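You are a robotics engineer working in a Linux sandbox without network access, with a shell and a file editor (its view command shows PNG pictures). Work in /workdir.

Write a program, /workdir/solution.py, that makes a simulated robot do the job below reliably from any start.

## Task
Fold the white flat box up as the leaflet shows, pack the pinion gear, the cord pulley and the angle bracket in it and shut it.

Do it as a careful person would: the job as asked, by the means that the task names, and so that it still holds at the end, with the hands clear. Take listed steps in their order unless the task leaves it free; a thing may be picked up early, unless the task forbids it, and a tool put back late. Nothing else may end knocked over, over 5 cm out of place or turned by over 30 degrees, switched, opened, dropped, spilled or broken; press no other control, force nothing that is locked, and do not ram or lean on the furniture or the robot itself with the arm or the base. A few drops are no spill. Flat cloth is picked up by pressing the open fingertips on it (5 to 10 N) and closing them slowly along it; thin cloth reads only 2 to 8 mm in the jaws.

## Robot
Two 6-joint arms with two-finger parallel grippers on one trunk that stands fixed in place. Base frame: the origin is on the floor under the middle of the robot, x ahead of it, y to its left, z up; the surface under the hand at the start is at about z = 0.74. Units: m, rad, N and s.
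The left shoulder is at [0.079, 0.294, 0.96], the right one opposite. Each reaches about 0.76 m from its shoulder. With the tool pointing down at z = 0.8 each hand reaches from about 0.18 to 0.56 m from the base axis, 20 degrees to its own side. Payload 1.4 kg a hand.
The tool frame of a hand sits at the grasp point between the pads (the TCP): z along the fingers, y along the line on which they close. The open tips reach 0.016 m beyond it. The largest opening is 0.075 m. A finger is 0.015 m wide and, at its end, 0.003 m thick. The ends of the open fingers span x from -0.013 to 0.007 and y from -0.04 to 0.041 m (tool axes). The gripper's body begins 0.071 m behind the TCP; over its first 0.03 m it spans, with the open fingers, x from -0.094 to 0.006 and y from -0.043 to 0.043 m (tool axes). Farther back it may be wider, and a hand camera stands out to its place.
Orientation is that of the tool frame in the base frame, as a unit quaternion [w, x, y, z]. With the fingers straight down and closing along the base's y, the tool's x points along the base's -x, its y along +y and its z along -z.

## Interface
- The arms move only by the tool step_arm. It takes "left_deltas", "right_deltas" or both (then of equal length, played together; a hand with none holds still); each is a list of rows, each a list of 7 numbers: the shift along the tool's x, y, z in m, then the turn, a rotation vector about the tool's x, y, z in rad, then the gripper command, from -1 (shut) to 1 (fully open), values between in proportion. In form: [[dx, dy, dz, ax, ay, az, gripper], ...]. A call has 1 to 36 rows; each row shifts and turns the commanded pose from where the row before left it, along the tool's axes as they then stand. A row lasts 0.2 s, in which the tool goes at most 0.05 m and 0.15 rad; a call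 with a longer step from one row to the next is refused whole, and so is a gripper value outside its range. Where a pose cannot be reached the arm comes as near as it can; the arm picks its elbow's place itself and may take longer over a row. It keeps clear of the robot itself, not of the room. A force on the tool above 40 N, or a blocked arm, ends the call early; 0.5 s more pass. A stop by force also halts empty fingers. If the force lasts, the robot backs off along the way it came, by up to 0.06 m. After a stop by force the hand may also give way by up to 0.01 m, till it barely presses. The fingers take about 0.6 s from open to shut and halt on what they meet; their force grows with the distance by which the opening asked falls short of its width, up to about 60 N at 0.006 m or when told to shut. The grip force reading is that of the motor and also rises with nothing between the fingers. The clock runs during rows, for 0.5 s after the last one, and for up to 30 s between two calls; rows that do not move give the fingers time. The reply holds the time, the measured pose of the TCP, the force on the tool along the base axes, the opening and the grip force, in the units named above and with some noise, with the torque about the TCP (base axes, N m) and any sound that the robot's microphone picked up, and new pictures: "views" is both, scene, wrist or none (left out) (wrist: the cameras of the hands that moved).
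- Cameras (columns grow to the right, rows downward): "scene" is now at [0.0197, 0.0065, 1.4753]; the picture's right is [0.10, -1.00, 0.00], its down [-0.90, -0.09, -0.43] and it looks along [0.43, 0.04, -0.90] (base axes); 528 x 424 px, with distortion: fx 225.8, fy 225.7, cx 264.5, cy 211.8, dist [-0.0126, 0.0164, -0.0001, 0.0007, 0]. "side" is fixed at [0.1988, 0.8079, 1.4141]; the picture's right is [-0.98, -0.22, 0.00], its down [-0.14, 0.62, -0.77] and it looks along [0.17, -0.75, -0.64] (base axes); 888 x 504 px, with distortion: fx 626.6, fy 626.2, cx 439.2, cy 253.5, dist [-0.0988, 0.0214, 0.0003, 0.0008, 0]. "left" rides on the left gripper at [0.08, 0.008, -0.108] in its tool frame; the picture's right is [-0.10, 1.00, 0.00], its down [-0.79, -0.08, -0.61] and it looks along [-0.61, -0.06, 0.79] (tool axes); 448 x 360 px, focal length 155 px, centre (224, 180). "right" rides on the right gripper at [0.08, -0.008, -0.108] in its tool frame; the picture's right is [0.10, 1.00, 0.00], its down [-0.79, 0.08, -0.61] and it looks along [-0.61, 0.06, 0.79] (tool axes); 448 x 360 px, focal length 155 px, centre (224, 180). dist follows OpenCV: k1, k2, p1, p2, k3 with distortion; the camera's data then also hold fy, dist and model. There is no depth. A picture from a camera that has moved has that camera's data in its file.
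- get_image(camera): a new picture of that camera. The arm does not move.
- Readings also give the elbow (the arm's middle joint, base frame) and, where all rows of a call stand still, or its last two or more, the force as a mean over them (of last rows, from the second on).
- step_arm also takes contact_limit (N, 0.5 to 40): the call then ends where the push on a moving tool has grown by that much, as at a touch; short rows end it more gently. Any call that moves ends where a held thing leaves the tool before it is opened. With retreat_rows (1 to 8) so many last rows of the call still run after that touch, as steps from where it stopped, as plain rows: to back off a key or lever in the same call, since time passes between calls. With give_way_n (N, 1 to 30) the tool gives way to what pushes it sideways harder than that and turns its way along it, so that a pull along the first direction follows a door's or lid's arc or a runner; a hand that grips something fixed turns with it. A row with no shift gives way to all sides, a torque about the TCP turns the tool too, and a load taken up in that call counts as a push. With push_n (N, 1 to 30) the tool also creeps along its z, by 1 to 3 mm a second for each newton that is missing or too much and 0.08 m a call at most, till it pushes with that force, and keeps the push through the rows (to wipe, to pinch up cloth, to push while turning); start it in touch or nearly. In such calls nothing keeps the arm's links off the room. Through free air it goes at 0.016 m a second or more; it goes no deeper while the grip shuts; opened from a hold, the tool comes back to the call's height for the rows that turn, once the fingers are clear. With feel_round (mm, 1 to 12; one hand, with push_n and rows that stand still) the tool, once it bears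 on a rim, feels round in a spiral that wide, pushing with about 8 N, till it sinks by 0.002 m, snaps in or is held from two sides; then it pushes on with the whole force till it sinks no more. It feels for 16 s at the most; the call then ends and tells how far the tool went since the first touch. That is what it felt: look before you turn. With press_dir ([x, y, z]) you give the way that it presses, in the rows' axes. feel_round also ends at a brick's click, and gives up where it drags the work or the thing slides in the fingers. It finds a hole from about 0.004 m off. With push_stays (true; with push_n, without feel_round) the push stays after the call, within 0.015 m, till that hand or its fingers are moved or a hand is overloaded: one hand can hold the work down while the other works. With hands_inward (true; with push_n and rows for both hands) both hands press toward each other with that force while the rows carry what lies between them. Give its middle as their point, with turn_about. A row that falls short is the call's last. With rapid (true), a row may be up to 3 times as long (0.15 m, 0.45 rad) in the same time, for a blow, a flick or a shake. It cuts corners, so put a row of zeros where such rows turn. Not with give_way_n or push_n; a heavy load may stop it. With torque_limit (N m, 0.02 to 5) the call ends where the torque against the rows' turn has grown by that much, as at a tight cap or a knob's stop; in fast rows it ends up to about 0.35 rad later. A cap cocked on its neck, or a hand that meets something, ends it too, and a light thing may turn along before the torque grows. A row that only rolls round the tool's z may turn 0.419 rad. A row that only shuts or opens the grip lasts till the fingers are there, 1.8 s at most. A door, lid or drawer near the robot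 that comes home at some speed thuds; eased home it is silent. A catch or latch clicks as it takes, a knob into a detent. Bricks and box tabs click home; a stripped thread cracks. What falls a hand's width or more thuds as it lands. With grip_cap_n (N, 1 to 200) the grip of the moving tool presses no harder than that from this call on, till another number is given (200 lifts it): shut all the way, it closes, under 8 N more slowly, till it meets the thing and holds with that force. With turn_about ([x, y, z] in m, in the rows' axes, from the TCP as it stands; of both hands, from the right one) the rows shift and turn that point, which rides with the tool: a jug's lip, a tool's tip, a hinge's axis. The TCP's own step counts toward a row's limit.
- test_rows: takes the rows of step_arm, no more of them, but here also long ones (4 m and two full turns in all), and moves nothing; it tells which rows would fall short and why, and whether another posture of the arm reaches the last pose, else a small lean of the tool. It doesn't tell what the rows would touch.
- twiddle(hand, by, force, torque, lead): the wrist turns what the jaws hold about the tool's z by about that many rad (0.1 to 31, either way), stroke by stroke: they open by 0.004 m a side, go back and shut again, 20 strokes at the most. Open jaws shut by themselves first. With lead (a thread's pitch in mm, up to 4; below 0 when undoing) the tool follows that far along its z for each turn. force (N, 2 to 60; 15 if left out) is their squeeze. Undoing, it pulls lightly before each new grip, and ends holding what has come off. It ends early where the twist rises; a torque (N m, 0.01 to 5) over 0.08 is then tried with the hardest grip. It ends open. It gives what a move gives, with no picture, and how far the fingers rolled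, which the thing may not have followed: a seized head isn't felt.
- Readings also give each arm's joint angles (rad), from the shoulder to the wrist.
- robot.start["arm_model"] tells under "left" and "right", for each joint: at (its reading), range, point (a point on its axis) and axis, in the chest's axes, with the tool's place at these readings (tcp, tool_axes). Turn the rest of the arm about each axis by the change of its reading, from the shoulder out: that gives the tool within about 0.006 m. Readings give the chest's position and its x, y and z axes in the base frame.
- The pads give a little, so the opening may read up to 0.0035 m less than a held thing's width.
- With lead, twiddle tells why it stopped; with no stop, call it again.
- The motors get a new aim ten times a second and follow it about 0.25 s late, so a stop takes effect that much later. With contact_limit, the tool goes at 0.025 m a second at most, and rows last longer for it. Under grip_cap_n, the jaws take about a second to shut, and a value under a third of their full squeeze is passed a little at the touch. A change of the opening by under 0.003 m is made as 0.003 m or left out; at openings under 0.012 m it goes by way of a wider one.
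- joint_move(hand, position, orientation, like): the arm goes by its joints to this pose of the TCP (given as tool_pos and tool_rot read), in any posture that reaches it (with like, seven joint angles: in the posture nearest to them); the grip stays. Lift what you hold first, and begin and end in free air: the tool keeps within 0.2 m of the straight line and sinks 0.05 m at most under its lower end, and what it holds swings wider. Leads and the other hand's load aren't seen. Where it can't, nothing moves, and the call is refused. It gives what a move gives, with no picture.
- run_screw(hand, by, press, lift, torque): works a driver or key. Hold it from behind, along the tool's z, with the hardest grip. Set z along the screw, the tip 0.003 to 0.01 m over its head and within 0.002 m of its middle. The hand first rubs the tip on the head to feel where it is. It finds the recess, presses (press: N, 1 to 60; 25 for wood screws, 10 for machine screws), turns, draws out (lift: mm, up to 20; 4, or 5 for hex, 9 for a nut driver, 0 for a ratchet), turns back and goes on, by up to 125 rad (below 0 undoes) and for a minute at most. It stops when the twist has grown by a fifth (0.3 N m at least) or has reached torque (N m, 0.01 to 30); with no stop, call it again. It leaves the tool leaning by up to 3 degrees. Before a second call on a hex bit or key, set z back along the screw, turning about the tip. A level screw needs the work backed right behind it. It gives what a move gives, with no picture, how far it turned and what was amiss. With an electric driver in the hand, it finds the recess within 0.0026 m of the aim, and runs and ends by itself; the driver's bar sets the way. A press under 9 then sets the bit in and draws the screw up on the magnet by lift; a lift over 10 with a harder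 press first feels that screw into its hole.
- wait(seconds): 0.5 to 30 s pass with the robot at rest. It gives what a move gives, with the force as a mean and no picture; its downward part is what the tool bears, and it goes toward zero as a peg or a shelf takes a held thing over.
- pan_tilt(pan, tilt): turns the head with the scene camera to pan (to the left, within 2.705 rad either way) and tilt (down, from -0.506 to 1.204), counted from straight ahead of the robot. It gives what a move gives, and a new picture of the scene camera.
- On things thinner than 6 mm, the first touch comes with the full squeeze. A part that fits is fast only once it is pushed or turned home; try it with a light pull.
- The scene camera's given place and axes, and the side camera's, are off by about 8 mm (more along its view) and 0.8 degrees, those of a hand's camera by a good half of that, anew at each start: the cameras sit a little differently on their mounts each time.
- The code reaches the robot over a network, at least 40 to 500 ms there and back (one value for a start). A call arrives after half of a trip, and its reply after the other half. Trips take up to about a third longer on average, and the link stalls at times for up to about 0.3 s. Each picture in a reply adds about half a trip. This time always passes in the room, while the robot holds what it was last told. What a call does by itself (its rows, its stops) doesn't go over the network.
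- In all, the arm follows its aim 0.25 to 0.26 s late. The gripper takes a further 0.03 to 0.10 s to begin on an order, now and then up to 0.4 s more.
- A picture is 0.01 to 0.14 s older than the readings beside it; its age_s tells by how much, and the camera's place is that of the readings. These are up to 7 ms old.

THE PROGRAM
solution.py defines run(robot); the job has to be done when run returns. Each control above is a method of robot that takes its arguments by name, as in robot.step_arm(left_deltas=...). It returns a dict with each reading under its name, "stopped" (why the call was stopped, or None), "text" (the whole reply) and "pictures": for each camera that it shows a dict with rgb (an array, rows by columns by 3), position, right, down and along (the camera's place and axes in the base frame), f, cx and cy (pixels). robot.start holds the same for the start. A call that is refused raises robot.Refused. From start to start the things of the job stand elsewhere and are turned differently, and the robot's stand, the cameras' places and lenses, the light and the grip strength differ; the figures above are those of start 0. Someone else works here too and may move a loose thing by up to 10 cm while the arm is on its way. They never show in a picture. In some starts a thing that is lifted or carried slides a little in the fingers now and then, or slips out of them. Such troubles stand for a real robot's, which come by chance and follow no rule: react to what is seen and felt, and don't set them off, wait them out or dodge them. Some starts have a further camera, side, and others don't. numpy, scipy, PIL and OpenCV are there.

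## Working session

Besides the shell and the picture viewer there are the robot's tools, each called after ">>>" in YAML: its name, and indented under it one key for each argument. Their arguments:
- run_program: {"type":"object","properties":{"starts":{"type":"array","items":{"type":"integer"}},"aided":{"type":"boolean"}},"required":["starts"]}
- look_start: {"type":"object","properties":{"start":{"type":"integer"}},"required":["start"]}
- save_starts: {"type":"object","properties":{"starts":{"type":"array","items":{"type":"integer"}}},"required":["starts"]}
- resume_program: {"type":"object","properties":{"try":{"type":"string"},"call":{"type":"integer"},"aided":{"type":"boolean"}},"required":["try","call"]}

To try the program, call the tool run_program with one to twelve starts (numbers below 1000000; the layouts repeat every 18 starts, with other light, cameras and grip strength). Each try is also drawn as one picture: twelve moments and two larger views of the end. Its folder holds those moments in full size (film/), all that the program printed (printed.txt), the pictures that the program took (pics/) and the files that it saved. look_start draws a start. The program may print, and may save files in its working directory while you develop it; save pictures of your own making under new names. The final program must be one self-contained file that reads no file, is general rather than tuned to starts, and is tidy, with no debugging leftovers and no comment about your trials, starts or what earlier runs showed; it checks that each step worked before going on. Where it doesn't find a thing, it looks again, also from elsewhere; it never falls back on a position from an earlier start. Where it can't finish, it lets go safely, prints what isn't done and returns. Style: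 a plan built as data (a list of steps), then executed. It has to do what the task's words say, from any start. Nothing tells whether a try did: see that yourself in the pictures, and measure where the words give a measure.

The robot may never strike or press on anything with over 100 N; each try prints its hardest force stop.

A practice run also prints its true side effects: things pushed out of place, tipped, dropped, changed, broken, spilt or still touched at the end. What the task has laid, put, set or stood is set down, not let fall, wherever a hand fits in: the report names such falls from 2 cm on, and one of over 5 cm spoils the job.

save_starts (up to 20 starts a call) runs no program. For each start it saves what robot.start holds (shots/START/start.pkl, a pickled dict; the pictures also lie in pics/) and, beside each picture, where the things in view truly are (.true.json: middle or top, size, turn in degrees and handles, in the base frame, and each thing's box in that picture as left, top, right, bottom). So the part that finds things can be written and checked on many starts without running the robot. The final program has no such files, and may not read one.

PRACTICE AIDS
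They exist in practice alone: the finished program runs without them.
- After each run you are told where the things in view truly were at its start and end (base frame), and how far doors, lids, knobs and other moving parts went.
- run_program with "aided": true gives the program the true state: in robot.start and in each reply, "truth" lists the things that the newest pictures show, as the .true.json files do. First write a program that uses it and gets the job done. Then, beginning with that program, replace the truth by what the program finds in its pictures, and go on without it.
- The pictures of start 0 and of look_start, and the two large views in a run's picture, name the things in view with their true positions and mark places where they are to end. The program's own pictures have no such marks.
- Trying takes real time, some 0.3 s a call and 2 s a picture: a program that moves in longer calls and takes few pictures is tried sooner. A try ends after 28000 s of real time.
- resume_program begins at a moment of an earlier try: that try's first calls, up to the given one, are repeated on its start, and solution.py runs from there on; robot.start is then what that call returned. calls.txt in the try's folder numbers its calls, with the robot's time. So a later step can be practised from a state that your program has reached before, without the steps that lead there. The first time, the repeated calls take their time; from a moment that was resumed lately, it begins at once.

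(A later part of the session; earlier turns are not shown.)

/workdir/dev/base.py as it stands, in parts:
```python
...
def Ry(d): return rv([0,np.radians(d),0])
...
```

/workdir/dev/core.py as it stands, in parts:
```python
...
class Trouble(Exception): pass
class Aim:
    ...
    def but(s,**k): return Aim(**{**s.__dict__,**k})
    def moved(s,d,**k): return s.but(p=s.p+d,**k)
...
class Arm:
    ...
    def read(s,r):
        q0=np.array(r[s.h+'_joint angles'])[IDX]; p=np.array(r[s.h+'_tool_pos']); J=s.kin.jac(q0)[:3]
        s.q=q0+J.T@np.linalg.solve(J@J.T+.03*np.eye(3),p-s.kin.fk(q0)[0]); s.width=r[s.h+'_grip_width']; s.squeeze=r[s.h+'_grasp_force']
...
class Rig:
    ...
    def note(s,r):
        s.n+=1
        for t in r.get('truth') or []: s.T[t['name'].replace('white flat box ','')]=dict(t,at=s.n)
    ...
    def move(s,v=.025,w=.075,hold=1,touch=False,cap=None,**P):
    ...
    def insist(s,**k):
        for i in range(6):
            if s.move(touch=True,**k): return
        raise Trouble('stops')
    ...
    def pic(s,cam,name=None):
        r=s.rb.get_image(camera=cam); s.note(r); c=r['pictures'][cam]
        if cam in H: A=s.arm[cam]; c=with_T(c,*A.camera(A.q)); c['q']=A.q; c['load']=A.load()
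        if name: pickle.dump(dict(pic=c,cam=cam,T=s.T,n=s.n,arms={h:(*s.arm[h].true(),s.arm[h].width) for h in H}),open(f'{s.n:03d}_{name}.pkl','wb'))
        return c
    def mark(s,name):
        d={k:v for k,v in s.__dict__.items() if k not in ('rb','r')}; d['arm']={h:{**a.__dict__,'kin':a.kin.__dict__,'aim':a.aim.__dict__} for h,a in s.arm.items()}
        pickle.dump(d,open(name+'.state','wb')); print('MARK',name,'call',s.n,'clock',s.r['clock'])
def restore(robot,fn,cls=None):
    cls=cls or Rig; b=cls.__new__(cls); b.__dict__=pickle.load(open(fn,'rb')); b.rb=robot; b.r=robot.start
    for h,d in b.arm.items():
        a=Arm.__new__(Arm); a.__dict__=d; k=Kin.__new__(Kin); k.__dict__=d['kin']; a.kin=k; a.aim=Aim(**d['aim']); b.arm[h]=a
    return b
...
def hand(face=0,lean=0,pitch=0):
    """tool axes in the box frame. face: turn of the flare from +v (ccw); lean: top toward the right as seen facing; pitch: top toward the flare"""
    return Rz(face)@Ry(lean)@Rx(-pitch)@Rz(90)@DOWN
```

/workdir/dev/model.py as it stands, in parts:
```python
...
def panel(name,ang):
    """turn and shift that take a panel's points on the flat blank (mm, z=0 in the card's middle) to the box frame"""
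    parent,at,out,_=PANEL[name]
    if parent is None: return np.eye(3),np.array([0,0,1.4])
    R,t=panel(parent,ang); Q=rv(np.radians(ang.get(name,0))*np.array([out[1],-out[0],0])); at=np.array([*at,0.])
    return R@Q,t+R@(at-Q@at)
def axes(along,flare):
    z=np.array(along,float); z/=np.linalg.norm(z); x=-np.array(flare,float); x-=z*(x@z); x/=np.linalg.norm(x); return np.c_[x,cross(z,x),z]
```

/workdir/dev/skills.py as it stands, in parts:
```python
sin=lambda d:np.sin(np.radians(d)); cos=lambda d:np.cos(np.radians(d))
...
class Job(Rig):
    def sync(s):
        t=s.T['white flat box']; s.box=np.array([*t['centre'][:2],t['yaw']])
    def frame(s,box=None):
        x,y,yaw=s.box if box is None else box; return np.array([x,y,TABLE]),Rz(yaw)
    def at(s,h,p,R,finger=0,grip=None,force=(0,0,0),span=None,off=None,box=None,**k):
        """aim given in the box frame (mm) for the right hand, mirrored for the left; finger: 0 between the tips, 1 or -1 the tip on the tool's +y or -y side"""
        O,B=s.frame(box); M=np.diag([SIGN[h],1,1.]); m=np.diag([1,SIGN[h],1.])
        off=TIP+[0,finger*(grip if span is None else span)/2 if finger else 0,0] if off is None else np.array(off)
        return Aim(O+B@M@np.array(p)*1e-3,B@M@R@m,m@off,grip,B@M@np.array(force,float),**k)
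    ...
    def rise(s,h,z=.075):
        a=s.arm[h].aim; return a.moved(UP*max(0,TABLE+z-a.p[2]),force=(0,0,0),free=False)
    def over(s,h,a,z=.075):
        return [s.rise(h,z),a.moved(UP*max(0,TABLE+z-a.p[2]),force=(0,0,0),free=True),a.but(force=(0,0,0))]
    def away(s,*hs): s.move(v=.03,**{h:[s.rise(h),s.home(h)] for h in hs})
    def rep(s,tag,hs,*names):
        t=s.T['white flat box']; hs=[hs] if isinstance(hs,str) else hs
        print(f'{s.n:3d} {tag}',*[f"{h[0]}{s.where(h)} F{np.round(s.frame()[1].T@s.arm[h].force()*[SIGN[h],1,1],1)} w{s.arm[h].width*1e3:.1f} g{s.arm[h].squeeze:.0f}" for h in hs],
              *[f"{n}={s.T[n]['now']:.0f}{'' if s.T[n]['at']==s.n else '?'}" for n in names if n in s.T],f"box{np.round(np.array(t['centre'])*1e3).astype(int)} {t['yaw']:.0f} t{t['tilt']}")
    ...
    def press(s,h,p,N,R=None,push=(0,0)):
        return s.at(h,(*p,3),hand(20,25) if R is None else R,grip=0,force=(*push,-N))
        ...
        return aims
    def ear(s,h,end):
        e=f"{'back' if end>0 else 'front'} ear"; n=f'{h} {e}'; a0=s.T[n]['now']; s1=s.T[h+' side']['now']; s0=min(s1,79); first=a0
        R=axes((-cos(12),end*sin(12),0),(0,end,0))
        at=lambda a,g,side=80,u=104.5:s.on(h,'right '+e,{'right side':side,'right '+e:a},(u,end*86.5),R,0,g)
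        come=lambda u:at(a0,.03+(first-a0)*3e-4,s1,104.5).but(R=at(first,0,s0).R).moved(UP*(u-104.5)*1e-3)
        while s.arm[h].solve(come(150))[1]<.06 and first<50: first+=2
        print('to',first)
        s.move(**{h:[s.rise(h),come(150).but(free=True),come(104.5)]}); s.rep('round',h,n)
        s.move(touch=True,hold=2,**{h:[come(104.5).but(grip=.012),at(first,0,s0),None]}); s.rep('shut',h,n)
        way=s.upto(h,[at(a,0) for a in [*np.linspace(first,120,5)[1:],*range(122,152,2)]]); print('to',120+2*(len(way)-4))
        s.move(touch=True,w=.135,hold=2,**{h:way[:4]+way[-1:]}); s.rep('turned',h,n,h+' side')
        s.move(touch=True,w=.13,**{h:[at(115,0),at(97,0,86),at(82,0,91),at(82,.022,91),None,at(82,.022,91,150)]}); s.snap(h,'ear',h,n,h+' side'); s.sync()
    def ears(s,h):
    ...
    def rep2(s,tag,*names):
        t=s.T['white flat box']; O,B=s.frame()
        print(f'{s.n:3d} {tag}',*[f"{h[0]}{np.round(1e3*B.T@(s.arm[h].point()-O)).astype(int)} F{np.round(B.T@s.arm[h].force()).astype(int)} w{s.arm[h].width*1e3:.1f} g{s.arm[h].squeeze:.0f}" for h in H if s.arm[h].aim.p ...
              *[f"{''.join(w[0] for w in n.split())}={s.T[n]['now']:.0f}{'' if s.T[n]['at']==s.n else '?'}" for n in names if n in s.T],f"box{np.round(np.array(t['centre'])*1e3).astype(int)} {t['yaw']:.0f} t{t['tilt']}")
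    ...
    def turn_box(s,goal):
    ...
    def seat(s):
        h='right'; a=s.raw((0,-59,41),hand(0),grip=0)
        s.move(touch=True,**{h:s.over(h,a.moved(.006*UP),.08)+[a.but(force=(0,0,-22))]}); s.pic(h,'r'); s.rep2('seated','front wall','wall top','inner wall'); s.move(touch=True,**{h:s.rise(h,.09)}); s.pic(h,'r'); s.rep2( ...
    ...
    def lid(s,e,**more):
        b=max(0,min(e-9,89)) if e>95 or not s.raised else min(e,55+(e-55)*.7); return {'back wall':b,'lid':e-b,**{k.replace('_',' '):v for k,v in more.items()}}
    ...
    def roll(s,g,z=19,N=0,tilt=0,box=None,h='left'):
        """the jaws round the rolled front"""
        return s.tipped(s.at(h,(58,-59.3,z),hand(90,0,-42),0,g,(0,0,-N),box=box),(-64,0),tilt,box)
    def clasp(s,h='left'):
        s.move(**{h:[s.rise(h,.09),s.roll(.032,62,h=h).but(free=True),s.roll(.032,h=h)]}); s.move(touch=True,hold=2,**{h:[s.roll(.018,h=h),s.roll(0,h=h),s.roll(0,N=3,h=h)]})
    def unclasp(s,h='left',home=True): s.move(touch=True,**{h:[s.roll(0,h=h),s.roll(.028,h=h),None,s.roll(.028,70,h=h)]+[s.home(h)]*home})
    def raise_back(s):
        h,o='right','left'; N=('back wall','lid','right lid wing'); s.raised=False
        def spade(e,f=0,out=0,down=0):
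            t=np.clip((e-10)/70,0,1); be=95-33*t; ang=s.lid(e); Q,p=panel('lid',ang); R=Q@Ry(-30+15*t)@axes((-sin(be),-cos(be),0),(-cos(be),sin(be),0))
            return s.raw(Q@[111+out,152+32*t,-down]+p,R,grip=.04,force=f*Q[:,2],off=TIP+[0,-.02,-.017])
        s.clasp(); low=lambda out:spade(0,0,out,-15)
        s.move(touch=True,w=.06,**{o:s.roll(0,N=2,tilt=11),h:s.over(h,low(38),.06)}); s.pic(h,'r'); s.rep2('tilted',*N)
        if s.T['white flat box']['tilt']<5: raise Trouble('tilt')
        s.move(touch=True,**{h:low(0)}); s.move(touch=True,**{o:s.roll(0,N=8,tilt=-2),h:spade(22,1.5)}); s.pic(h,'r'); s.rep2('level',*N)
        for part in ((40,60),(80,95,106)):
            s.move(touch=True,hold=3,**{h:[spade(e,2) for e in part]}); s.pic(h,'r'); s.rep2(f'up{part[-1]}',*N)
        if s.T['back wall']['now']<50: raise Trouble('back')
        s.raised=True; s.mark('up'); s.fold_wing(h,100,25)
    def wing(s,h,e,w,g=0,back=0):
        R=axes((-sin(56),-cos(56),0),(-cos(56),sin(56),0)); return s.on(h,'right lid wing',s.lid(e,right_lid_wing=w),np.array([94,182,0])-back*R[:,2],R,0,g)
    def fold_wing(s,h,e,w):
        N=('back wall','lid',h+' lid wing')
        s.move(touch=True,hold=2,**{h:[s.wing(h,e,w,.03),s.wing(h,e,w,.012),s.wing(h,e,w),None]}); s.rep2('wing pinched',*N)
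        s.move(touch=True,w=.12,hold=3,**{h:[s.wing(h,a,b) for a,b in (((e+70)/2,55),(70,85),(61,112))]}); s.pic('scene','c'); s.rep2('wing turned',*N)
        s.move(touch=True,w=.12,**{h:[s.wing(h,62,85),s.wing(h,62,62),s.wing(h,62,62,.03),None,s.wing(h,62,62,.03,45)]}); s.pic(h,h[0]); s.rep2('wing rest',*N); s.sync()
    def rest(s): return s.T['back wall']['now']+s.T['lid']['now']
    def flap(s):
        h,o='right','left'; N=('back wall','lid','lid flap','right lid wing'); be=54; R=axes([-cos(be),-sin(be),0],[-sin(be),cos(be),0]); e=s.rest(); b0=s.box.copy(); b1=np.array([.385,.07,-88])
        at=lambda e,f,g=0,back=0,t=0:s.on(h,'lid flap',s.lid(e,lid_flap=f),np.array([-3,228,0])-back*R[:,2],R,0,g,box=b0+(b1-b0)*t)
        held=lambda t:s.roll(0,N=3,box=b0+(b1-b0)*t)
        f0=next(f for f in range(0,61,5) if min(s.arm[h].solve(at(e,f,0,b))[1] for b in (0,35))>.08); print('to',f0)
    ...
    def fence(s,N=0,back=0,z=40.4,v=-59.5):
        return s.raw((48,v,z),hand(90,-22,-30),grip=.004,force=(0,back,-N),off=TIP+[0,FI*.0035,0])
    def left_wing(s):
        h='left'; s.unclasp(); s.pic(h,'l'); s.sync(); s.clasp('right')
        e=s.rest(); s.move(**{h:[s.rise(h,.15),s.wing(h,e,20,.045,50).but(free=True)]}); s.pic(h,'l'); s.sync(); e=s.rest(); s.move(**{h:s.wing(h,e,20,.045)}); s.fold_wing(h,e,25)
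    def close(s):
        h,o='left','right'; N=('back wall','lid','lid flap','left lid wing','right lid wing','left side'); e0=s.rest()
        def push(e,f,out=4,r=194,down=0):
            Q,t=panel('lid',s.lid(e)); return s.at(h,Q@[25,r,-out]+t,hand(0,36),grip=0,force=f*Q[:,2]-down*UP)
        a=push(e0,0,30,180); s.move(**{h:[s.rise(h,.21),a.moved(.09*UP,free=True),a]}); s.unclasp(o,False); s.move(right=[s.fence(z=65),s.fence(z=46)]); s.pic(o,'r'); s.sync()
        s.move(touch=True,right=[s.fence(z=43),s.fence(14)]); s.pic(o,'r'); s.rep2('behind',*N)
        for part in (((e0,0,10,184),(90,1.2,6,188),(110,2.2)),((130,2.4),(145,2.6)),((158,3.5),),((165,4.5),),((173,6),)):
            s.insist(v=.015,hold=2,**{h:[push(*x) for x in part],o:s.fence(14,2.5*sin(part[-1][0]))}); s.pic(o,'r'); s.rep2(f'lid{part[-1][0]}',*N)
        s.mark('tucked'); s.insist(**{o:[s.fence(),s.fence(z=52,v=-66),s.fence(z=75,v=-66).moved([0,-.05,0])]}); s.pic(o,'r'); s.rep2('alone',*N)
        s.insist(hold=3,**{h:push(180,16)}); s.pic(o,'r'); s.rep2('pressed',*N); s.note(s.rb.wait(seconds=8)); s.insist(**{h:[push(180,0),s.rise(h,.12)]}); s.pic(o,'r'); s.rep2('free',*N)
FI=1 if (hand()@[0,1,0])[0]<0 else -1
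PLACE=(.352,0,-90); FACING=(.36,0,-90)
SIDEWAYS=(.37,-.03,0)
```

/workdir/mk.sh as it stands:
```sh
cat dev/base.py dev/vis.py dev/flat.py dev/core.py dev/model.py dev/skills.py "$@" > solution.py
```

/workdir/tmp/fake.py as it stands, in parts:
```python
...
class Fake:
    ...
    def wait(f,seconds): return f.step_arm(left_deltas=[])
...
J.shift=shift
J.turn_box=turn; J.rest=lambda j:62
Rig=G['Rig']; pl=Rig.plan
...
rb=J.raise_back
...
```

>>> resume_program:
  try: "040_start5"
  call: 203
  aided: true

```text
start 5: the program crashed; ended at 422 s after 11 calls; force stops 0; side effects: flatbox front is still touched; flatbox inner is still touched; picture: runs/041_start5/film.png
truly, at the start (base frame, m): white flat box middle [0.326, -0.022, 0.741], turned -68.0 degrees; pinion gear middle [0.318, 0.199, 0.751], turned 121.0 degrees; white flat box inside top [0.327, -0.022, 0.743], turned -68.0 degrees; cord pulley middle [0.202, -0.224, 0.75], turned 76.0 degrees; angle bracket middle [0.3, -0.235, 0.751], turned 76.0 degrees; white flat box left side middle [0.286, 0.075, 0.741], turned to 0.0 degrees (shut 90.0, open 0.0); white flat box left back ear middle [0.361, 0.105, 0.741], turned to 0.0 degrees (shut 90.0, open 0.0); white flat box right front ear middle [0.289, -0.15, 0.741], turned to 0.0 degrees (shut 90.0, open 0.0); white flat box back wall middle [0.401, 0.008, 0.741], turned to -0.0 degrees (shut 90.0, open 0.0); white flat box left front ear middle [0.21, 0.044, 0.741], turned to 0.0 degrees (shut 90.0, open 0.0); white flat box left lid wing middle [0.438, 0.126, 0.741], turned to 0.0 degrees (shut 90.0, open 0.0); white flat box right side middle [0.365, -0.12, 0.741], turned to 0.0 degrees (shut 90.0, open 0.0);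 white flat box lid middle [0.472, 0.037, 0.741], turned to -0.0 degrees (shut 90.0, open 0.0); white flat box front wall middle [0.25, -0.053, 0.741], turned to -0.0 degrees (shut 90.0, open 0.0); white flat box wall top middle [0.23, -0.061, 0.741], turned to -0.0 degrees (shut 90.0, open 0.0); white flat box right back ear middle [0.44, -0.089, 0.741], turned to 0.0 degrees (shut 90.0, open 0.0)
truly, at the end (base frame, m): white flat box middle [0.354, -0.004, 0.742], turned -90.0 degrees; pinion gear middle [0.359, 0.039, 0.754], turned 74.0 degrees; white flat box inside top [0.356, -0.004, 0.743], turned -90.0 degrees; cord pulley middle [0.356, -0.005, 0.753], turned 121.0 degrees; angle bracket middle [0.357, -0.052, 0.754], turned 88.0 degrees; white flat box wall top middle [0.295, -0.004, 0.779], turned to 88.6 degrees (shut 90.0, open 0.0); white flat box left side middle [0.354, 0.083, 0.76], turned to 88.8 degrees (shut 90.0, open 0.0); white flat box inner wall middle [0.298, -0.004, 0.761], turned to 92.3 degrees (shut 90.0, open 0.0); white flat box front wall middle [0.292, -0.004, 0.76], turned to 90.3 degrees (shut 90.0, open 0.0); white flat box right side middle [0.354, -0.091, 0.76], turned to 88.8 degrees (shut 90.0, open 0.0); white flat box right back ear middle [0.419, -0.07, 0.76], turned to 74.2 degrees (shut 90.0, open 0.0); white flat box left back ear middle [0.419, 0.063, 0.76], turned to 75.5 degrees (shut 90.0, open 0.0); white flat box right lid wing middle [0.493, -0.099, 0.79], turned to 1.2 degrees (shut 90.0, open 0.0); white flat box back wall middle [0.435, -0.004, 0.743], turned to 4.6 degrees (shut 90.0, open 0.0); white flat box lid middle [0.492, -0.004, 0.788], turned to 44.1 degrees (shut 90.0, open 0.0); white flat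 box lid flap middle [0.539, -0.003, 0.842], turned to 0.1 degrees (shut 90.0, open 0.0)
truly, parts that move: white flat box left side turns from 90 (shut) to 0 (open) degrees: 0 at the start, 0 to 89 on the way, 88.8 at the end; white flat box left back ear turns from 90 (shut) to 0 (open) degrees: 0 at the start, 0 to 76.2 on the way, 75.5 at the end; white flat box right front ear turns from 90 (shut) to 0 (open) degrees: 0 at the start, 0 to 0 on the way, 0 at the end; white flat box back wall turns from 90 (shut) to 0 (open) degrees: -0 at the start, -2.1 to 18.7 on the way, 4.6 at the end; white flat box left front ear turns from 90 (shut) to 0 (open) degrees: 0 at the start, 0 to 0 on the way, 0 at the end; white flat box left lid wing turns from 90 (shut) to 0 (open) degrees: 0 at the start, 0 to 0.2 on the way, 0.2 at the end; white flat box right side turns from 90 (shut) to 0 (open) degrees: 0 at the start, 0 to 90.8 on the way, 88.8 at the end; white flat box lid turns from 90 (shut) to 0 (open) degrees: -0 at the start, -1.9 to 46.2 on the way, 44.1 at the end
207 tilted l[-58 -67  21] F[  5   3 -11] w8.6 g54 r[149 151  14] F[0 0 0] w39.6 g0 bw=-2 l=-2 rlw=0 box[354  -1 752] -88 t10
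210 level l[-58 -61  20] F[-2  0 -5] w8.6 g54 r[112 147  23] F[-1  0  2] w40.0 g1 bw=9 l=10 rlw=4 box[355  -1 742] -88 t0
212 up60 l[-57 -61  20] F[-2  0 -6] w9.0 g54 r[118 117  82] F[-2 -1  2] w40.0 g2 bw=19 l=46 rlw=9 box[355  -4 743] -90 t1
214 up106 l[-58 -61  20] F[-2  0 -6] w8.6 g54 r[109  27 112] F[-2  2 -1] w39.6 g0 bw=5 l=44 rlw=1 box[354  -4 742] -90 t0
Traceback (most recent call last):
  File "solution.py", line 556, in run
    s.raise_back(); s.mark('wing'); s.flap(); s.mark('flap'); s.left_wing(); s.mark('wings'); s.close(); s.away(*H); s.pic('scene','c'); s.rep2('end','back wall','lid','lid flap')
    ~~~~~~~~~~~~^^
  File "solution.py", line 516, in raise_back
    if s.T['back wall']['now']<50: raise Trouble('back')
                                   ^^^^^^^^^^^^^^^^^^^^^
<run_path>.Trouble: back
```

```bash
cd /workdir; grep -E "turned|ear |^to" runs/030_start5/printed.txt | head -24; python3 - <<'E'
f='dev/skills.py'; t=open(f).read()
t=t.replace("def ear(s,h,end):","def ear(s,h,end,mid=80):").replace("s0=min(s1,79); first=a0","s0=min(s1,mid-1); first=a0").replace("at=lambda a,g,side=80,u=104.5","at=lambda a,g,side=mid,u=104.5")
t=t.replace("s.rep('turned',h,n,h+' side')\n        s.move(touch=True,w=.13,**{h:[at(115,0),at(97,0,86),at(82,0,91),at(82,.022,91),None,at(82,.022,91,150)]})","s.note(s.rb.wait(seconds=10)); s.pic('scene','c'); s.rep('turned',h,n,h+' side')\n        s.move(touch=True,w=.13,**{h:[at(120,0),at(103,0,86),at(90,0,91),at(90,.022,91),None,at(90,.022,91,150)]})")
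open(f,'w').write(t)
E
cat > tmp/e2.py <<'E'
def run(robot):
    s=restore(robot,'/workdir/runs/039_start5/front.state',Job); s.sync(); s.seat(); s.turn_box(FACING); s.away('right')
    for h in H:
        a=s.press(OTHER[h],(55,140),10,hand(10,35)); s.move(touch=True,**{OTHER[h]:s.over(OTHER[h],a.moved(.008*UP))+[a]}); s.sync(); s.ear(h,1,89); s.away(*H)
    s.sync(); s.mark('packed')
    s.raise_back(); s.mark('wing'); s.flap(); s.mark('flap'); s.left_wing(); s.mark('wings'); s.close(); s.away(*H); s.pic('scene','c'); s.rep2('end','back wall','lid','lid flap')
E
sh mk.sh tmp/e2.py;  python3 tmp/fake.py 5 2>&1 | tail -22
```

```text
pinion gear 40.0
 72 turned r[97.  16.2 65.4] F[ 0.5 -1.8  3.9] w24.8 g0 right side=84 box[351   1 742] -90 t0
to -9.6
to 144
 77 turned r[72.7 39.9 21.9] F[ 0.6 -0.1  0.9] w2.2 g54 right back ear=144 right side=80 box[351   1 742] -90 t0
 79 ear r[73.1 64.3 66.7] F[ 0.7 -0.6  3.8] w22.0 g0 right back ear=74 right side=80 box[351   1 742] -90 t0
to 26.4
to 150
 82 turned r[ 77.4 -36.4  21.1] F[-0.2  0.2 -1.9] w2.2 g54 right front ear=150 right side=79 box[350  -1 743] -90 t1
 84 ear r[ 72.4 -64.3  69.6] F[ 0.5 -0.3  3.3] w22.0 g0 right front ear=78 right side=77 box[350  -1 742] -90 t0
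to -13.2
to 146
 89 turned l[77.9 39.6 19.9] F[ 0.1 -0.6  1.8] w2.2 g54 left back ear=146 left side=81 box[349  -1 742] -90 t0
 91 ear l[72.3 64.7 68.2] F[ 0.7 -0.4  3.6] w22.0 g0 left back ear=76 left side=80 box[349  -1 742] -90 t0
to 24.9
to 150
 94 turned l[ 79.3 -35.2  21.3] F[-0.4 -0.1 -0.2] w2.2 g54 left front ear=149 left side=81 box[349   0 742] -90 t1
 96 ear l[ 72.1 -63.4  68.7] F[ 1.  -0.6  5. ] w22.0 g0 left front ear=77 left side=80 box[349   0 742] -90 t0
103 turned r[ 12.7 123.   64.4] F[ 0.6 -0.3  1.9] w24.8 g0 right side=78 box[373 -30 742] 0 t0
to 75.2
to 148
to 73.9
to 148
to 25
tight at call 208 hands/platform/table/commanded [ 40. 101.  41.  40.] flap 535
fake ok 163 s
```

>>> resume_program:
  try: "039_start5"
  call: 156
  aided: true

```text
start 5: the program crashed; ended at 424 s after 39 calls; force stops 0; side effects: flatbox front is still touched; flatbox inner is still touched; flatbox right dust is still touched; flatbox left side is still touched; picture: runs/042_start5/film.png
truly, at the start (base frame, m): white flat box middle [0.326, -0.022, 0.741], turned -68.0 degrees; pinion gear middle [0.318, 0.199, 0.751], turned 121.0 degrees; white flat box inside top [0.327, -0.022, 0.743], turned -68.0 degrees; cord pulley middle [0.202, -0.224, 0.75], turned 76.0 degrees; angle bracket middle [0.3, -0.235, 0.751], turned 76.0 degrees; white flat box left side middle [0.286, 0.075, 0.741], turned to 0.0 degrees (shut 90.0, open 0.0); white flat box left back ear middle [0.361, 0.105, 0.741], turned to 0.0 degrees (shut 90.0, open 0.0); white flat box right front ear middle [0.289, -0.15, 0.741], turned to 0.0 degrees (shut 90.0, open 0.0); white flat box back wall middle [0.401, 0.008, 0.741], turned to -0.0 degrees (shut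 90.0, open 0.0); white flat box left front ear middle [0.21, 0.044, 0.741], turned to 0.0 degrees (shut 90.0, open 0.0); white flat box left lid wing middle [0.438, 0.126, 0.741], turned to 0.0 degrees (shut 90.0, open 0.0); white flat box right side middle [0.365, -0.12, 0.741], turned to 0.0 degrees (shut 90.0, open 0.0); white flat box lid middle [0.472, 0.037, 0.741], turned to -0.0 degrees (shut 90.0, open 0.0); white flat box front wall middle [0.25, -0.053, 0.741], turned to -0.0 degrees (shut 90.0, open 0.0); white flat box wall top middle [0.23, -0.061, 0.741], turned to -0.0 degrees (shut 90.0, open 0.0); white flat box right back ear middle [0.44, -0.089, 0.741], turned to 0.0 degrees (shut 90.0, open 0.0)
truly, at the end (base frame, m): white flat box middle [0.35, -0.007, 0.742], turned -90.0 degrees; pinion gear middle [0.332, 0.37, 0.751], turned 121.0 degrees; white flat box inside top [0.352, -0.006, 0.743], turned -90.0 degrees; cord pulley middle [0.202, -0.224, 0.75], turned 76.0 degrees; angle bracket middle [0.3, -0.235, 0.751], turned 76.0 degrees; white flat box right lid wing middle [0.397, -0.102, 0.837], turned to 5.0 degrees (shut 90.0, open 0.0); white flat box left side middle [0.35, 0.08, 0.76], turned to 90.5 degrees (shut 90.0, open 0.0); white flat box wall top middle [0.292, -0.007, 0.779], turned to 88.5 degrees (shut 90.0, open 0.0); white flat box inner wall middle [0.294, -0.007, 0.76], turned to 92.3 degrees (shut 90.0, open 0.0); white flat box front wall middle [0.288, -0.007, 0.76], turned to 90.7 degrees (shut 90.0, open 0.0); white flat box right side middle [0.351, -0.093, 0.761], turned to 90.4 degrees (shut 90.0, open 0.0); white flat box right back ear middle [0.41, -0.071, 0.761], turned to 90.1 degrees (shut 90.0, open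 0.0); white flat box lid middle [0.398, -0.006, 0.835], turned to 13.4 degrees (shut 90.0, open 0.0); white flat box lid flap middle [0.38, -0.006, 0.904], turned to 0.1 degrees (shut 90.0, open 0.0); white flat box left back ear middle [0.409, 0.059, 0.76], turned to 90.1 degrees (shut 90.0, open 0.0); white flat box left lid wing middle [0.397, 0.089, 0.837], turned to 0.5 degrees (shut 90.0, open 0.0)
truly, parts that move: white flat box left side turns from 90 (shut) to 0 (open) degrees: 0 at the start, 0 to 90.5 on the way, 90.5 at the end; white flat box left back ear turns from 90 (shut) to 0 (open) degrees: 0 at the start, 0 to 149.5 on the way, 90.1 at the end; white flat box right front ear turns from 90 (shut) to 0 (open) degrees: 0 at the start, 0 to 0 on the way, 0 at the end; white flat box back wall turns from 90 (shut) to 0 (open) degrees: -0 at the start, -6.9 to 48.9 on the way, 48.9 at the end; white flat box left front ear turns from 90 (shut) to 0 (open) degrees: 0 at the start, 0 to 0 on the way, 0 at the end; white flat box left lid wing turns from 90 (shut) to 0 (open) degrees: 0 at the start, 0 to 0.5 on the way, 0.5 at the end; white flat box right side turns from 90 (shut) to 0 (open) degrees: 0 at the start, 0 to 90.9 on the way, 90.4 at the end; white flat box lid turns from 90 (shut) to 0 (open) degrees: -0 at the start, -0.6 to 13.4 on the way, 13.4 at the end
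   !! 157 ['heard: click, click']
158 seated r[ -4 -60  40] F[  0   0 -23] w0.0 g42 fw=89 wt=88 iw=91 box[373  -8 742] -3 t0
160 free r[  0 -60  86] F[-1  1  5] w0.0 g42 fw=89 wt=88 iw=91 box[372  -9 742] -3 t0
165 turned r[  8.  -75.   63.9] F[-1.2 -0.6  3.8] w24.8 g0 right side=91 box[357   1 741] -89 t0
to 75.2
168 round l[59.7 68.1 20.2] F[-0.7  0.2 -2.9] w30.2 g0 left back ear=75 box[356   1 742] -89 t0
169 shut l[60.7 66.3 17.4] F[-0.  -0.2  0.1] w2.2 g54 left back ear=75 box[357   1 742] -89 t0
to 150
172 turned l[74.7 34.1 18.4] F[0.3 0.3 1.1] w2.2 g54 left back ear=150 left side=90 box[357   1 742] -89 t1
174 ear l[60.3 57.1 62.4] F[ 0.3 -0.3  3.7] w22.0 g0 left back ear=89 left side=90 box[357   1 742] -89 t0
to 73.9
177 round r[61.5 64.1 17. ] F[-0.4  0.1 -2. ] w30.2 g0 right back ear=74 box[356   1 742] -89 t0
178 shut r[63.2 64.1 15.9] F[ 0.2 -0.5  3. ] w2.2 g54 right back ear=75 box[355   3 744] -90 t1
to 146
181 turned r[71.5 42.  17.8] F[ 0.2 -0.7 -0.3] w2.2 g54 right back ear=141 right side=89 box[356  -3 743] -88 t2
183 ear r[60.3 59.7 63.3] F[-0.1 -0.6  3.8] w22.0 g0 right back ear=83 right side=91 box[356  -2 742] -88 t0
MARK packed call 184 clock 403.8
188 tilted l[-61 -67  18] F[  6   3 -12] w8.6 g54 r[150 148  13] F[-1  1  0] w40.0 g0 bw=-1 l=-1 rlw=0 box[352   0 752] -88 t9
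191 level l[-59 -62  16] F[-4  0 -1] w8.6 g54 r[114 146  24] F[-1  0  2] w40.3 g1 bw=12 l=8 rlw=4 box[353  -5 741] -88 t0
193 up60 l[-59 -62  16] F[-4  0 -1] w8.6 g54 r[115 117  88] F[-2 -1  0] w40.3 g1 bw=49 l=10 rlw=6 box[352  -5 742] -88 t0
195 up106 l[-59 -63  17] F[-4  0 -1] w8.6 g53 r[113  34 114] F[-3  1 -2] w40.3 g1 bw=49? l=13 rlw=5 box[350  -7 742] -90 t0
Traceback (most recent call last):
  File "solution.py", line 559, in run
    s.raise_back(); s.mark('wing'); s.flap(); s.mark('flap'); s.left_wing(); s.mark('wings'); s.close(); s.away(*H); s.pic('scene','c'); s.rep2('end','back wall','lid','lid flap')
    ~~~~~~~~~~~~^^
  File "solution.py", line 516, in raise_back
    if s.T['back wall']['now']<50: raise Trouble('back')
                                   ^^^^^^^^^^^^^^^^^^^^^
<run_path>.Trouble: back
```

```bash
cd /workdir; python3 - <<'E'
f='dev/skills.py'; t=open(f).read()
t=t.replace("        if s.T['back wall']['now']<50: raise Trouble('back')\n","")
t=t.replace("    def rest(s): return s.T['back wall']['now']+s.T['lid']['now']\n","""    def rest(s):
        s.pic('scene','c'); s.sync(); O,B=s.frame(); l=s.T['lid']['now']; p=B.T@(s.T['lid']['centre']-O)*1e3
        def off(b): Q,t=panel('lid',{'back wall':b,'lid':l}); return np.linalg.norm(Q@[0,158,0]+t-p)
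        b=min(range(95),key=off); print('   rest',b,l,round(off(b),1),s.T['lid']['at']==s.n); s.bend=l; return b+l
""")
open(f,'w').write(t)
E
cat > tmp/e2.py <<'E'
def run(robot):
    s=restore(robot,'/workdir/runs/042_start5/packed.state',Job); s.sync()
    s.raise_back(); s.mark('wing'); s.flap(); s.mark('flap'); s.left_wing(); s.mark('wings'); s.close(); s.away(*H); s.pic('scene','c'); s.rep2('end','back wall','lid','lid flap')
E
sh mk.sh tmp/e2.py;  python3 tmp/fake.py 5 2>&1 | tail -22
```

```text
to 25
tight at call 208 hands/platform/table/commanded [40. 94. 41. 40.] flap 537
fake ok 100 s
```

>>> resume_program:
  try: "042_start5"
  call: 184
  aided: true

```text
start 5: the program crashed; ended at 471 s after 31 calls; force stops 0; side effects: flatbox front is still touched; flatbox inner is still touched; picture: runs/043_start5/film.png
truly, at the start (base frame, m): white flat box middle [0.326, -0.022, 0.741], turned -68.0 degrees; pinion gear middle [0.318, 0.199, 0.751], turned 121.0 degrees; white flat box inside top [0.327, -0.022, 0.743], turned -68.0 degrees; cord pulley middle [0.202, -0.224, 0.75], turned 76.0 degrees; angle bracket middle [0.3, -0.235, 0.751], turned 76.0 degrees; white flat box left side middle [0.286, 0.075, 0.741], turned to 0.0 degrees (shut 90.0, open 0.0); white flat box left back ear middle [0.361, 0.105, 0.741], turned to 0.0 degrees (shut 90.0, open 0.0); white flat box right front ear middle [0.289, -0.15, 0.741], turned to 0.0 degrees (shut 90.0, open 0.0); white flat box back wall middle [0.401, 0.008, 0.741], turned to -0.0 degrees (shut 90.0, open 0.0); white flat box left front ear middle [0.21, 0.044, 0.741], turned to 0.0 degrees (shut 90.0, open 0.0); white flat box left lid wing middle [0.438,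 0.126, 0.741], turned to 0.0 degrees (shut 90.0, open 0.0); white flat box right side middle [0.365, -0.12, 0.741], turned to 0.0 degrees (shut 90.0, open 0.0); white flat box lid middle [0.472, 0.037, 0.741], turned to -0.0 degrees (shut 90.0, open 0.0); white flat box front wall middle [0.25, -0.053, 0.741], turned to -0.0 degrees (shut 90.0, open 0.0); white flat box wall top middle [0.23, -0.061, 0.741], turned to -0.0 degrees (shut 90.0, open 0.0); white flat box right back ear middle [0.44, -0.089, 0.741], turned to 0.0 degrees (shut 90.0, open 0.0)
truly, at the end (base frame, m): white flat box middle [0.364, 0.022, 0.742], turned -88.0 degrees; pinion gear middle [0.332, 0.37, 0.751], turned 121.0 degrees; white flat box inside top [0.366, 0.022, 0.743], turned -88.0 degrees; cord pulley middle [0.202, -0.224, 0.75], turned 76.0 degrees; angle bracket middle [0.3, -0.235, 0.751], turned 76.0 degrees; white flat box right side middle [0.367, -0.065, 0.76], turned to 89.6 degrees (shut 90.0, open 0.0); white flat box wall top middle [0.305, 0.019, 0.779], turned to 87.5 degrees (shut 90.0, open 0.0); white flat box inner wall middle [0.308, 0.02, 0.761], turned to 93.3 degrees (shut 90.0, open 0.0); white flat box front wall middle [0.301, 0.019, 0.76], turned to 89.5 degrees (shut 90.0, open 0.0); white flat box right back ear middle [0.427, -0.041, 0.76], turned to 84.9 degrees (shut 90.0, open 0.0); white flat box back wall middle [0.44, 0.025, 0.754], turned to 41.7 degrees (shut 90.0, open 0.0); white flat box left side middle [0.361, 0.108, 0.76], turned to 90.5 degrees (shut 90.0, open 0.0); white flat box left back ear middle [0.421, 0.089, 0.76], turned to 89.1 degrees (shut 90.0, open 0.0); white flat box right lid wing middle [0.494, -0.063, 0.815],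 turned to 58.6 degrees (shut 90.0, open 0.0); white flat box lid middle [0.497, 0.027, 0.805], turned to 0.6 degrees (shut 90.0, open 0.0); white flat box lid flap middle [0.53, 0.028, 0.854], turned to 89.9 degrees (shut 90.0, open 0.0)
truly, parts that move: white flat box left side turns from 90 (shut) to 0 (open) degrees: 0 at the start, 0 to 90.5 on the way, 90.5 at the end; white flat box left back ear turns from 90 (shut) to 0 (open) degrees: 0 at the start, 0 to 149.5 on the way, 89.1 at the end; white flat box right front ear turns from 90 (shut) to 0 (open) degrees: 0 at the start, 0 to 0 on the way, 0 at the end; white flat box back wall turns from 90 (shut) to 0 (open) degrees: -0 at the start, -6.9 to 90.7 on the way, 41.7 at the end; white flat box left front ear turns from 90 (shut) to 0 (open) degrees: 0 at the start, 0 to 0 on the way, 0 at the end; white flat box left lid wing turns from 90 (shut) to 0 (open) degrees: 0 at the start, 0 to 0.5 on the way, 0.5 at the end; white flat box right side turns from 90 (shut) to 0 (open) degrees: 0 at the start, 0 to 90.9 on the way, 89.6 at the end; white flat box lid turns from 90 (shut) to 0 (open) degrees: -0 at the start, -1.8 to 12.6 on the way, 0.6 at the end
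1 bw=50 l=10 rlw=6 box[353  -5 742] -88 t0
195 up106 l[-59 -63  17] F[-3  0 -3] w8.6 g54 r[114  34 114] F[-2  1 -1] w40.3 g1 bw=91? l=13 rlw=5 box[350  -7 742] -90 t0
MARK up call 195 clock 423.7
196 wing pinched l[-59 -62  17] F[-2  0 -4] w8.6 g53 r[ 95  42 119] F[-3  3 -3] w2.2 g54 bw=91? l=12 rlw=23 box[351  -6 742] -90 t0
198 wing turned l[-59 -62  17] F[-2  0 -4] w8.6 g54 r[ 86 112 110] F[-1 -1  3] w2.2 g54 bw=56 l=4 rlw=112 box[352  -5 742] -89 t0
200 wing rest l[-59 -62  17] F[-2  0 -4] w8.6 g54 r[106  94 150] F[ 1 -1  2] w30.2 g0 bw=44 l=1 rlw=59 box[352  -5 742] -89 t0
MARK wing call 200 clock 435.1
   rest 44 0.8 0.6 True
to 45
205 flap pinched l[-61 -59  17] F[-2  0 -4] w8.6 g54 r[ -3 174 121] F[-1  0 -4] w2.2 g54 bw=41 l=3 lf=46 rlw=59 box[353  -5 741] -89 t0
208 held l[-133  -26   16] F[-2 -1  1] w8.6 g54 r[-78 227  59] F[-3  5  1] w2.2 g54 bw=23 l=-0 lf=150 rlw=59 box[388  70 742] -88 t0
210 rest l[-85 -50  17] F[ 3  0 -8] w8.6 g54 r[ 74 136 180] F[ 2 -5  3] w29.9 g0 bw=42 l=1 lf=90 rlw=59 box[365  22 742] -88 t0
MARK flap call 210 clock 460.8
   rest 42 0.6 0.8 True
Traceback (most recent call last):
  File "solution.py", line 558, in run
    s.raise_back(); s.mark('wing'); s.flap(); s.mark('flap'); s.left_wing(); s.mark('wings'); s.close(); s.away(*H); s.pic('scene','c'); s.rep2('end','back wall','lid','lid flap')
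                                                              ~~~~~~~~~~~^^
  File "solution.py", line 542, in left_wing
    e=s.rest(); s.move(**{h:[s.rise(h,.15),s.wing(h,e,20,.045,50).but(free=True)]}); s.pic(h,'l'); s.sync(); e=s.rest(); s.move(**{h:s.wing(h,e,20,.045)}); s.fold_wing(h,e,25)
                ~~~~~~^^^^^^^^^^^^^^^^^^^^^^^^^^^^^^^^^^^^^^^^^^^^^^^^^^^^^^^^^^^^^
  File "solution.py", line 216, in move
    P={h:a if isinstance(a,list) else [a] for h,a in P.items()}; seq=s.plan(P,v,w); N=len(next(iter(seq.values()))); size=36-hold
                                                                     ~~~~~~^^^^^^^
  File "solution.py", line 196, in plan
    if m<.04: raise Trouble(f'{h} hand cannot reach {b.p} {qb} {m}')
              ^^^^^^^^^^^^^^^^^^^^^^^^^^^^^^^^^^^^^^^^^^^^^^^^^^^^^^
<run_path>.Trouble: left hand cannot reach [0.518  0.1597 0.8547] [ 0.0315  1.4854  0.0487  1.8978  0.6361 -0.8718] -1
```

```bash
cd /workdir; python3 - <<'E'
f='dev/skills.py'; t=open(f).read()
a=t.index("    def raise_back"); b=t.index("    def wing(s")
t=t[:a]+'''    def spade(s,h,e,f=0,out=0,down=0):
        t=np.clip((e-10)/70,0,1); be=95-35*t; Q,p=panel('lid',s.lid(e)); R=Q@Ry(-30+15*t)@axes((-sin(be),-cos(be),0),(-cos(be),sin(be),0))
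        return s.at(h,Q@[109+out,152+30*t,-down]+p,R,grip=.044,force=f*Q[:,2],off=TIP+[0,-.022,-.017])
    def raise_back(s):
        h,o='right','left'; N=('back wall','lid','right lid wing'); s.raised=False; spade=lambda *a:s.spade(h,*a)
        s.clasp(); low=lambda out:spade(0,0,out,-15)
        s.move(touch=True,w=.06,**{o:s.roll(0,N=2,tilt=11),h:s.over(h,low(40),.06)}); s.pic(h,'r'); s.rep2('tilted',*N)
        if s.T['white flat box']['tilt']<5: raise Trouble('tilt')
        s.move(touch=True,**{h:low(0)}); s.move(touch=True,**{o:s.roll(0,N=8,tilt=-2),h:spade(22,1.5)}); s.pic(h,'r'); s.rep2('level',*N)
        s.move(touch=True,hold=3,**{h:[spade(e,2) for e in (40,60,80,95,112)]}); s.note(s.rb.wait(seconds=8)); s.pic(h,'r'); s.rep2(f'up',*N)
        s.raised=True; s.mark('up'); s.fold_wing(h,100,25)
'''+t[b:]
a=t.index("    def left_wing"); b=t.index("FI=1 if")
t=t[:a]+'''    def left_wing(s):
        h='left'; s.unclasp(); s.rest(); s.clasp('right'); e=s.rest(); N=('back wall','lid','left lid wing')
        s.move(**{h:[s.rise(h,.15),s.spade(h,e,0,45,14).but(free=True)]}); s.pic(h,'l'); s.move(touch=True,**{h:[s.spade(h,e,0,0,14)]+[s.spade(h,a,f) for a,f in ((e+12,.6),(72,1.2),(90,1.8))]}); s.pic(h,'l'); s.rep2('up',*N)
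        s.fold_wing(h,85,25)
    def push(s,e,f,out=4,u=58):
        Q,t=panel('lid',s.lid(e)); return s.at('left',Q@[u,192,-out]+t,hand(0,np.interp(e,[80,140],[55,36])),grip=0,force=f*Q[:,2])
    def close(s):
        h,o='left','right'; N=('back wall','lid','lid flap','left lid wing','right lid wing','left side'); e0=s.rest(); push=s.push
        s.move(**{h:[push(e0,0,26,135).but(free=True),push(e0,0,26)]}); s.pic(h,'l')
        s.move(touch=True,**{h:[push(e0+12,.6,14),push(75,1.2,9),push(95,1.8),push(110,2.2),push(122,2.3)]}); s.pic(o,'r'); s.rep2('up',*N)
        s.unclasp(o,False); s.move(right=s.fence(z=60,v=-66).moved([0,-.06,0])); s.pic(o,'r'); s.rep2('alone',*N); s.mark('alone'); s.sync(); s.shut()
    def shut(s):
        h,o='left','right'; N=('back wall','lid','lid flap','left lid wing','right lid wing','left side'); push=s.push
        for part in (((135,2.5),(148,2.8)),((158,3.5),),((165,4.5),),((172,6),),((180,9),),((180,18),)):
            s.insist(v=.015,hold=2,**{h:[push(*x) for x in part]}); s.pic(o,'r'); s.rep2(f'lid{part[-1]}',*N)
        s.note(s.rb.wait(seconds=8)); s.insist(**{h:[push(180,0),s.rise(h,.12)]}); s.pic(o,'r'); s.rep2('free',*N)
'''+t[b:]
open(f,'w').write(t)
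E
cat > tmp/e2.py <<'E'
def run(robot):
    s=restore(robot,'/workdir/runs/043_start5/flap.state',Job); s.sync()
    s.left_wing(); s.mark('wings'); s.close(); s.away(*H); s.rest(); s.rep2('end','back wall','lid','lid flap')
E
sed -i 's/J.rest=lambda j:62/J.rest=lambda j:43/' tmp/fake.py; sh mk.sh tmp/e2.py;  python3 tmp/fake.py 5 2>&1 | tail -22
```

```text
fake ok 53 s
```

>>> resume_program:
  try: "043_start5"
  call: 210
  aided: true

```text
start 5: the program crashed; ended at 505 s after 25 calls; force stops 0; side effects: flatbox left dust is still touched; flatbox lid is still touched; picture: runs/044_start5/film.png
truly, at the start (base frame, m): white flat box middle [0.326, -0.022, 0.741], turned -68.0 degrees; pinion gear middle [0.318, 0.199, 0.751], turned 121.0 degrees; white flat box inside top [0.327, -0.022, 0.743], turned -68.0 degrees; cord pulley middle [0.202, -0.224, 0.75], turned 76.0 degrees; angle bracket middle [0.3, -0.235, 0.751], turned 76.0 degrees; white flat box left side middle [0.286, 0.075, 0.741], turned to 0.0 degrees (shut 90.0, open 0.0); white flat box left back ear middle [0.361, 0.105, 0.741], turned to 0.0 degrees (shut 90.0, open 0.0); white flat box right front ear middle [0.289, -0.15, 0.741], turned to 0.0 degrees (shut 90.0, open 0.0); white flat box back wall middle [0.401, 0.008, 0.741], turned to -0.0 degrees (shut 90.0, open 0.0); white flat box left front ear middle [0.21, 0.044, 0.741], turned to 0.0 degrees (shut 90.0, open 0.0); white flat box left lid wing middle [0.438, 0.126, 0.741], turned to 0.0 degrees (shut 90.0, open 0.0); white flat box right side middle [0.365, -0.12, 0.741], turned to 0.0 degrees (shut 90.0, open 0.0); white flat box lid middle [0.472, 0.037, 0.741], turned to -0.0 degrees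 (shut 90.0, open 0.0); white flat box front wall middle [0.25, -0.053, 0.741], turned to -0.0 degrees (shut 90.0, open 0.0); white flat box wall top middle [0.23, -0.061, 0.741], turned to -0.0 degrees (shut 90.0, open 0.0); white flat box right back ear middle [0.44, -0.089, 0.741], turned to 0.0 degrees (shut 90.0, open 0.0)
truly, at the end (base frame, m): white flat box middle [0.257, -0.152, 0.741], turned -2.0 degrees; white flat box inside top [0.257, -0.151, 0.743], turned -2.0 degrees; cord pulley middle [0.203, -0.233, 0.75], turned 76.0 degrees; angle bracket middle [0.301, -0.241, 0.751], turned 78.0 degrees; white flat box lid middle [0.261, -0.042, 0.822], turned to 12.9 degrees (shut 90.0, open 0.0); white flat box right back ear middle [0.325, -0.094, 0.76], turned to 86.0 degrees (shut 90.0, open 0.0); white flat box left lid wing middle [0.171, -0.047, 0.829], turned to 53.4 degrees (shut 90.0, open 0.0); white flat box lid flap middle [0.262, -0.029, 0.88], turned to 89.7 degrees (shut 90.0, open 0.0); white flat box right lid wing middle [0.35, -0.054, 0.83], turned to 58.5 degrees (shut 90.0, open 0.0); white flat box back wall middle [0.26, -0.078, 0.756], turned to 51.3 degrees (shut 90.0, open 0.0); white flat box right side middle [0.344, -0.156, 0.76], turned to 89.6 degrees (shut 90.0, open 0.0); white flat box left back ear middle [0.194, -0.09, 0.76], turned to 88.8 degrees (shut 90.0, open 0.0); white flat box wall top middle [0.255, -0.212, 0.779], turned to 86.5 degrees (shut 90.0, open 0.0); white flat box inner wall middle [0.255, -0.208, 0.761], turned to 92.4 degrees (shut 90.0, open 0.0); white flat box left side middle [0.171, -0.149, 0.76], turned to 90.5 degrees (shut 90.0, open 0.0); leaflet middle [0.745, -0.16, 0.873], turned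 -75.0 degrees
truly, parts that move: white flat box left side turns from 90 (shut) to 0 (open) degrees: 0 at the start, 0 to 90.5 on the way, 90.5 at the end; white flat box left back ear turns from 90 (shut) to 0 (open) degrees: 0 at the start, 0 to 90.1 on the way, 88.8 at the end; white flat box right front ear turns from 90 (shut) to 0 (open) degrees: 0 at the start, 0 to 0 on the way, 0 at the end; white flat box back wall turns from 90 (shut) to 0 (open) degrees: -0 at the start, -2.7 to 90.7 on the way, 51.3 at the end; white flat box left front ear turns from 90 (shut) to 0 (open) degrees: 0 at the start, 0 to 0 on the way, 0 at the end; white flat box left lid wing turns from 90 (shut) to 0 (open) degrees: 0 at the start, 0 to 102 on the way, 53.4 at the end; white flat box right side turns from 90 (shut) to 0 (open) degrees: 0 at the start, 0 to 90.9 on the way, 89.6 at the end; white flat box lid turns from 90 (shut) to 0 (open) degrees: -0 at the start, -1.8 to 31.3 on the way, 12.9 at the end
 1.6 True
   rest 42 0.6 0.8 True
219 up l[-109   64  117] F[ 2  1 -2] w42.8 g0 r[ 57 -59  19] F[ 0  0 -5] w8.6 g54 bw=42? l=5 llw=1 box[364  22 742] -88 t0
220 wing pinched l[-94  75 120] F[ 2  1 -3] w2.2 g54 r[ 57 -59  19] F[-1  0 -6] w8.6 g55 bw=42? l=11 llw=25 box[364  21 742] -88 t0
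222 wing turned l[-78 114 122] F[1 0 0] w2.5 g54 r[ 58 -61  20] F[ -6   2 -15] w9.0 g54 bw=54 l=4 llw=102 box[361  23 748] -86 t4
224 wing rest l[-104   95  152] F[0 0 0] w30.2 g0 r[ 57 -60  20] F[-2  1 -8] w8.6 g54 bw=42 l=1 llw=54 box[362  22 744] -87 t2
MARK wings call 224 clock 488.4
   rest 44 0.8 2.5 True
229 up l[-60  18 120] F[ 3 -2 -3] w0.0 g41 r[ 56 -59  20] F[-2  1 -8] w8.6 g54 bw=91 l=31 lf=90 llw=54 rlw=59 ls=90 box[363  22 745] -87 t2
232 alone l[-61  10 117] F[ 2 -1 -2] w0.0 g42 r[109 -69  62] F[ 1 -1  3] w3.6 g0 bw=51 l=12 lf=90 llw=53 rlw=58 ls=90 box[301 -36 741] -34 t0
MARK alone call 232 clock 499.6
234 lid(148, 2.8) l[-69 -15  83] F[ 3 -2 -4] w0.0 g42 r[ 29 -46  62] F[ 0 -2  3] w3.6 g0 bw=51 l=13 lf=90 llw=53 rlw=58 ls=90 box[ 257 -151  742] -3 t0
   !! 235 ["left hand out of reach, approached as far as the arm can: row 2 (row 2: the arm would meet the robot's body; short by 0.005 m and 0.0 rad)"]
Traceback (most recent call last):
  File "solution.py", line 560, in run
    s.left_wing(); s.mark('wings'); s.close(); s.away(*H); s.rest(); s.rep2('end','back wall','lid','lid flap')
                                    ~~~~~~~^^
  File "solution.py", line 549, in close
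    s.unclasp(o,False); s.move(right=s.fence(z=60,v=-66).moved([0,-.06,0])); s.pic(o,'r'); s.rep2('alone',*N); s.mark('alone'); s.sync(); s.shut()
                                                                                                                                          ~~~~~~^^
  File "solution.py", line 553, in shut
    s.insist(v=.015,hold=2,**{h:[push(*x) for x in part]}); s.pic(o,'r'); s.rep2(f'lid{part[-1]}',*N)
    ~~~~~~~~^^^^^^^^^^^^^^^^^^^^^^^^^^^^^^^^^^^^^^^^^^^^^^
  File "solution.py", line 236, in insist
    if s.move(touch=True,**k): return
       ~~~~~~^^^^^^^^^^^^^^^^
  File "solution.py", line 224, in move
    if 'out of reach' in r['text']: raise Trouble('short')
                                    ^^^^^^^^^^^^^^^^^^^^^^
<run_path>.Trouble: short
```

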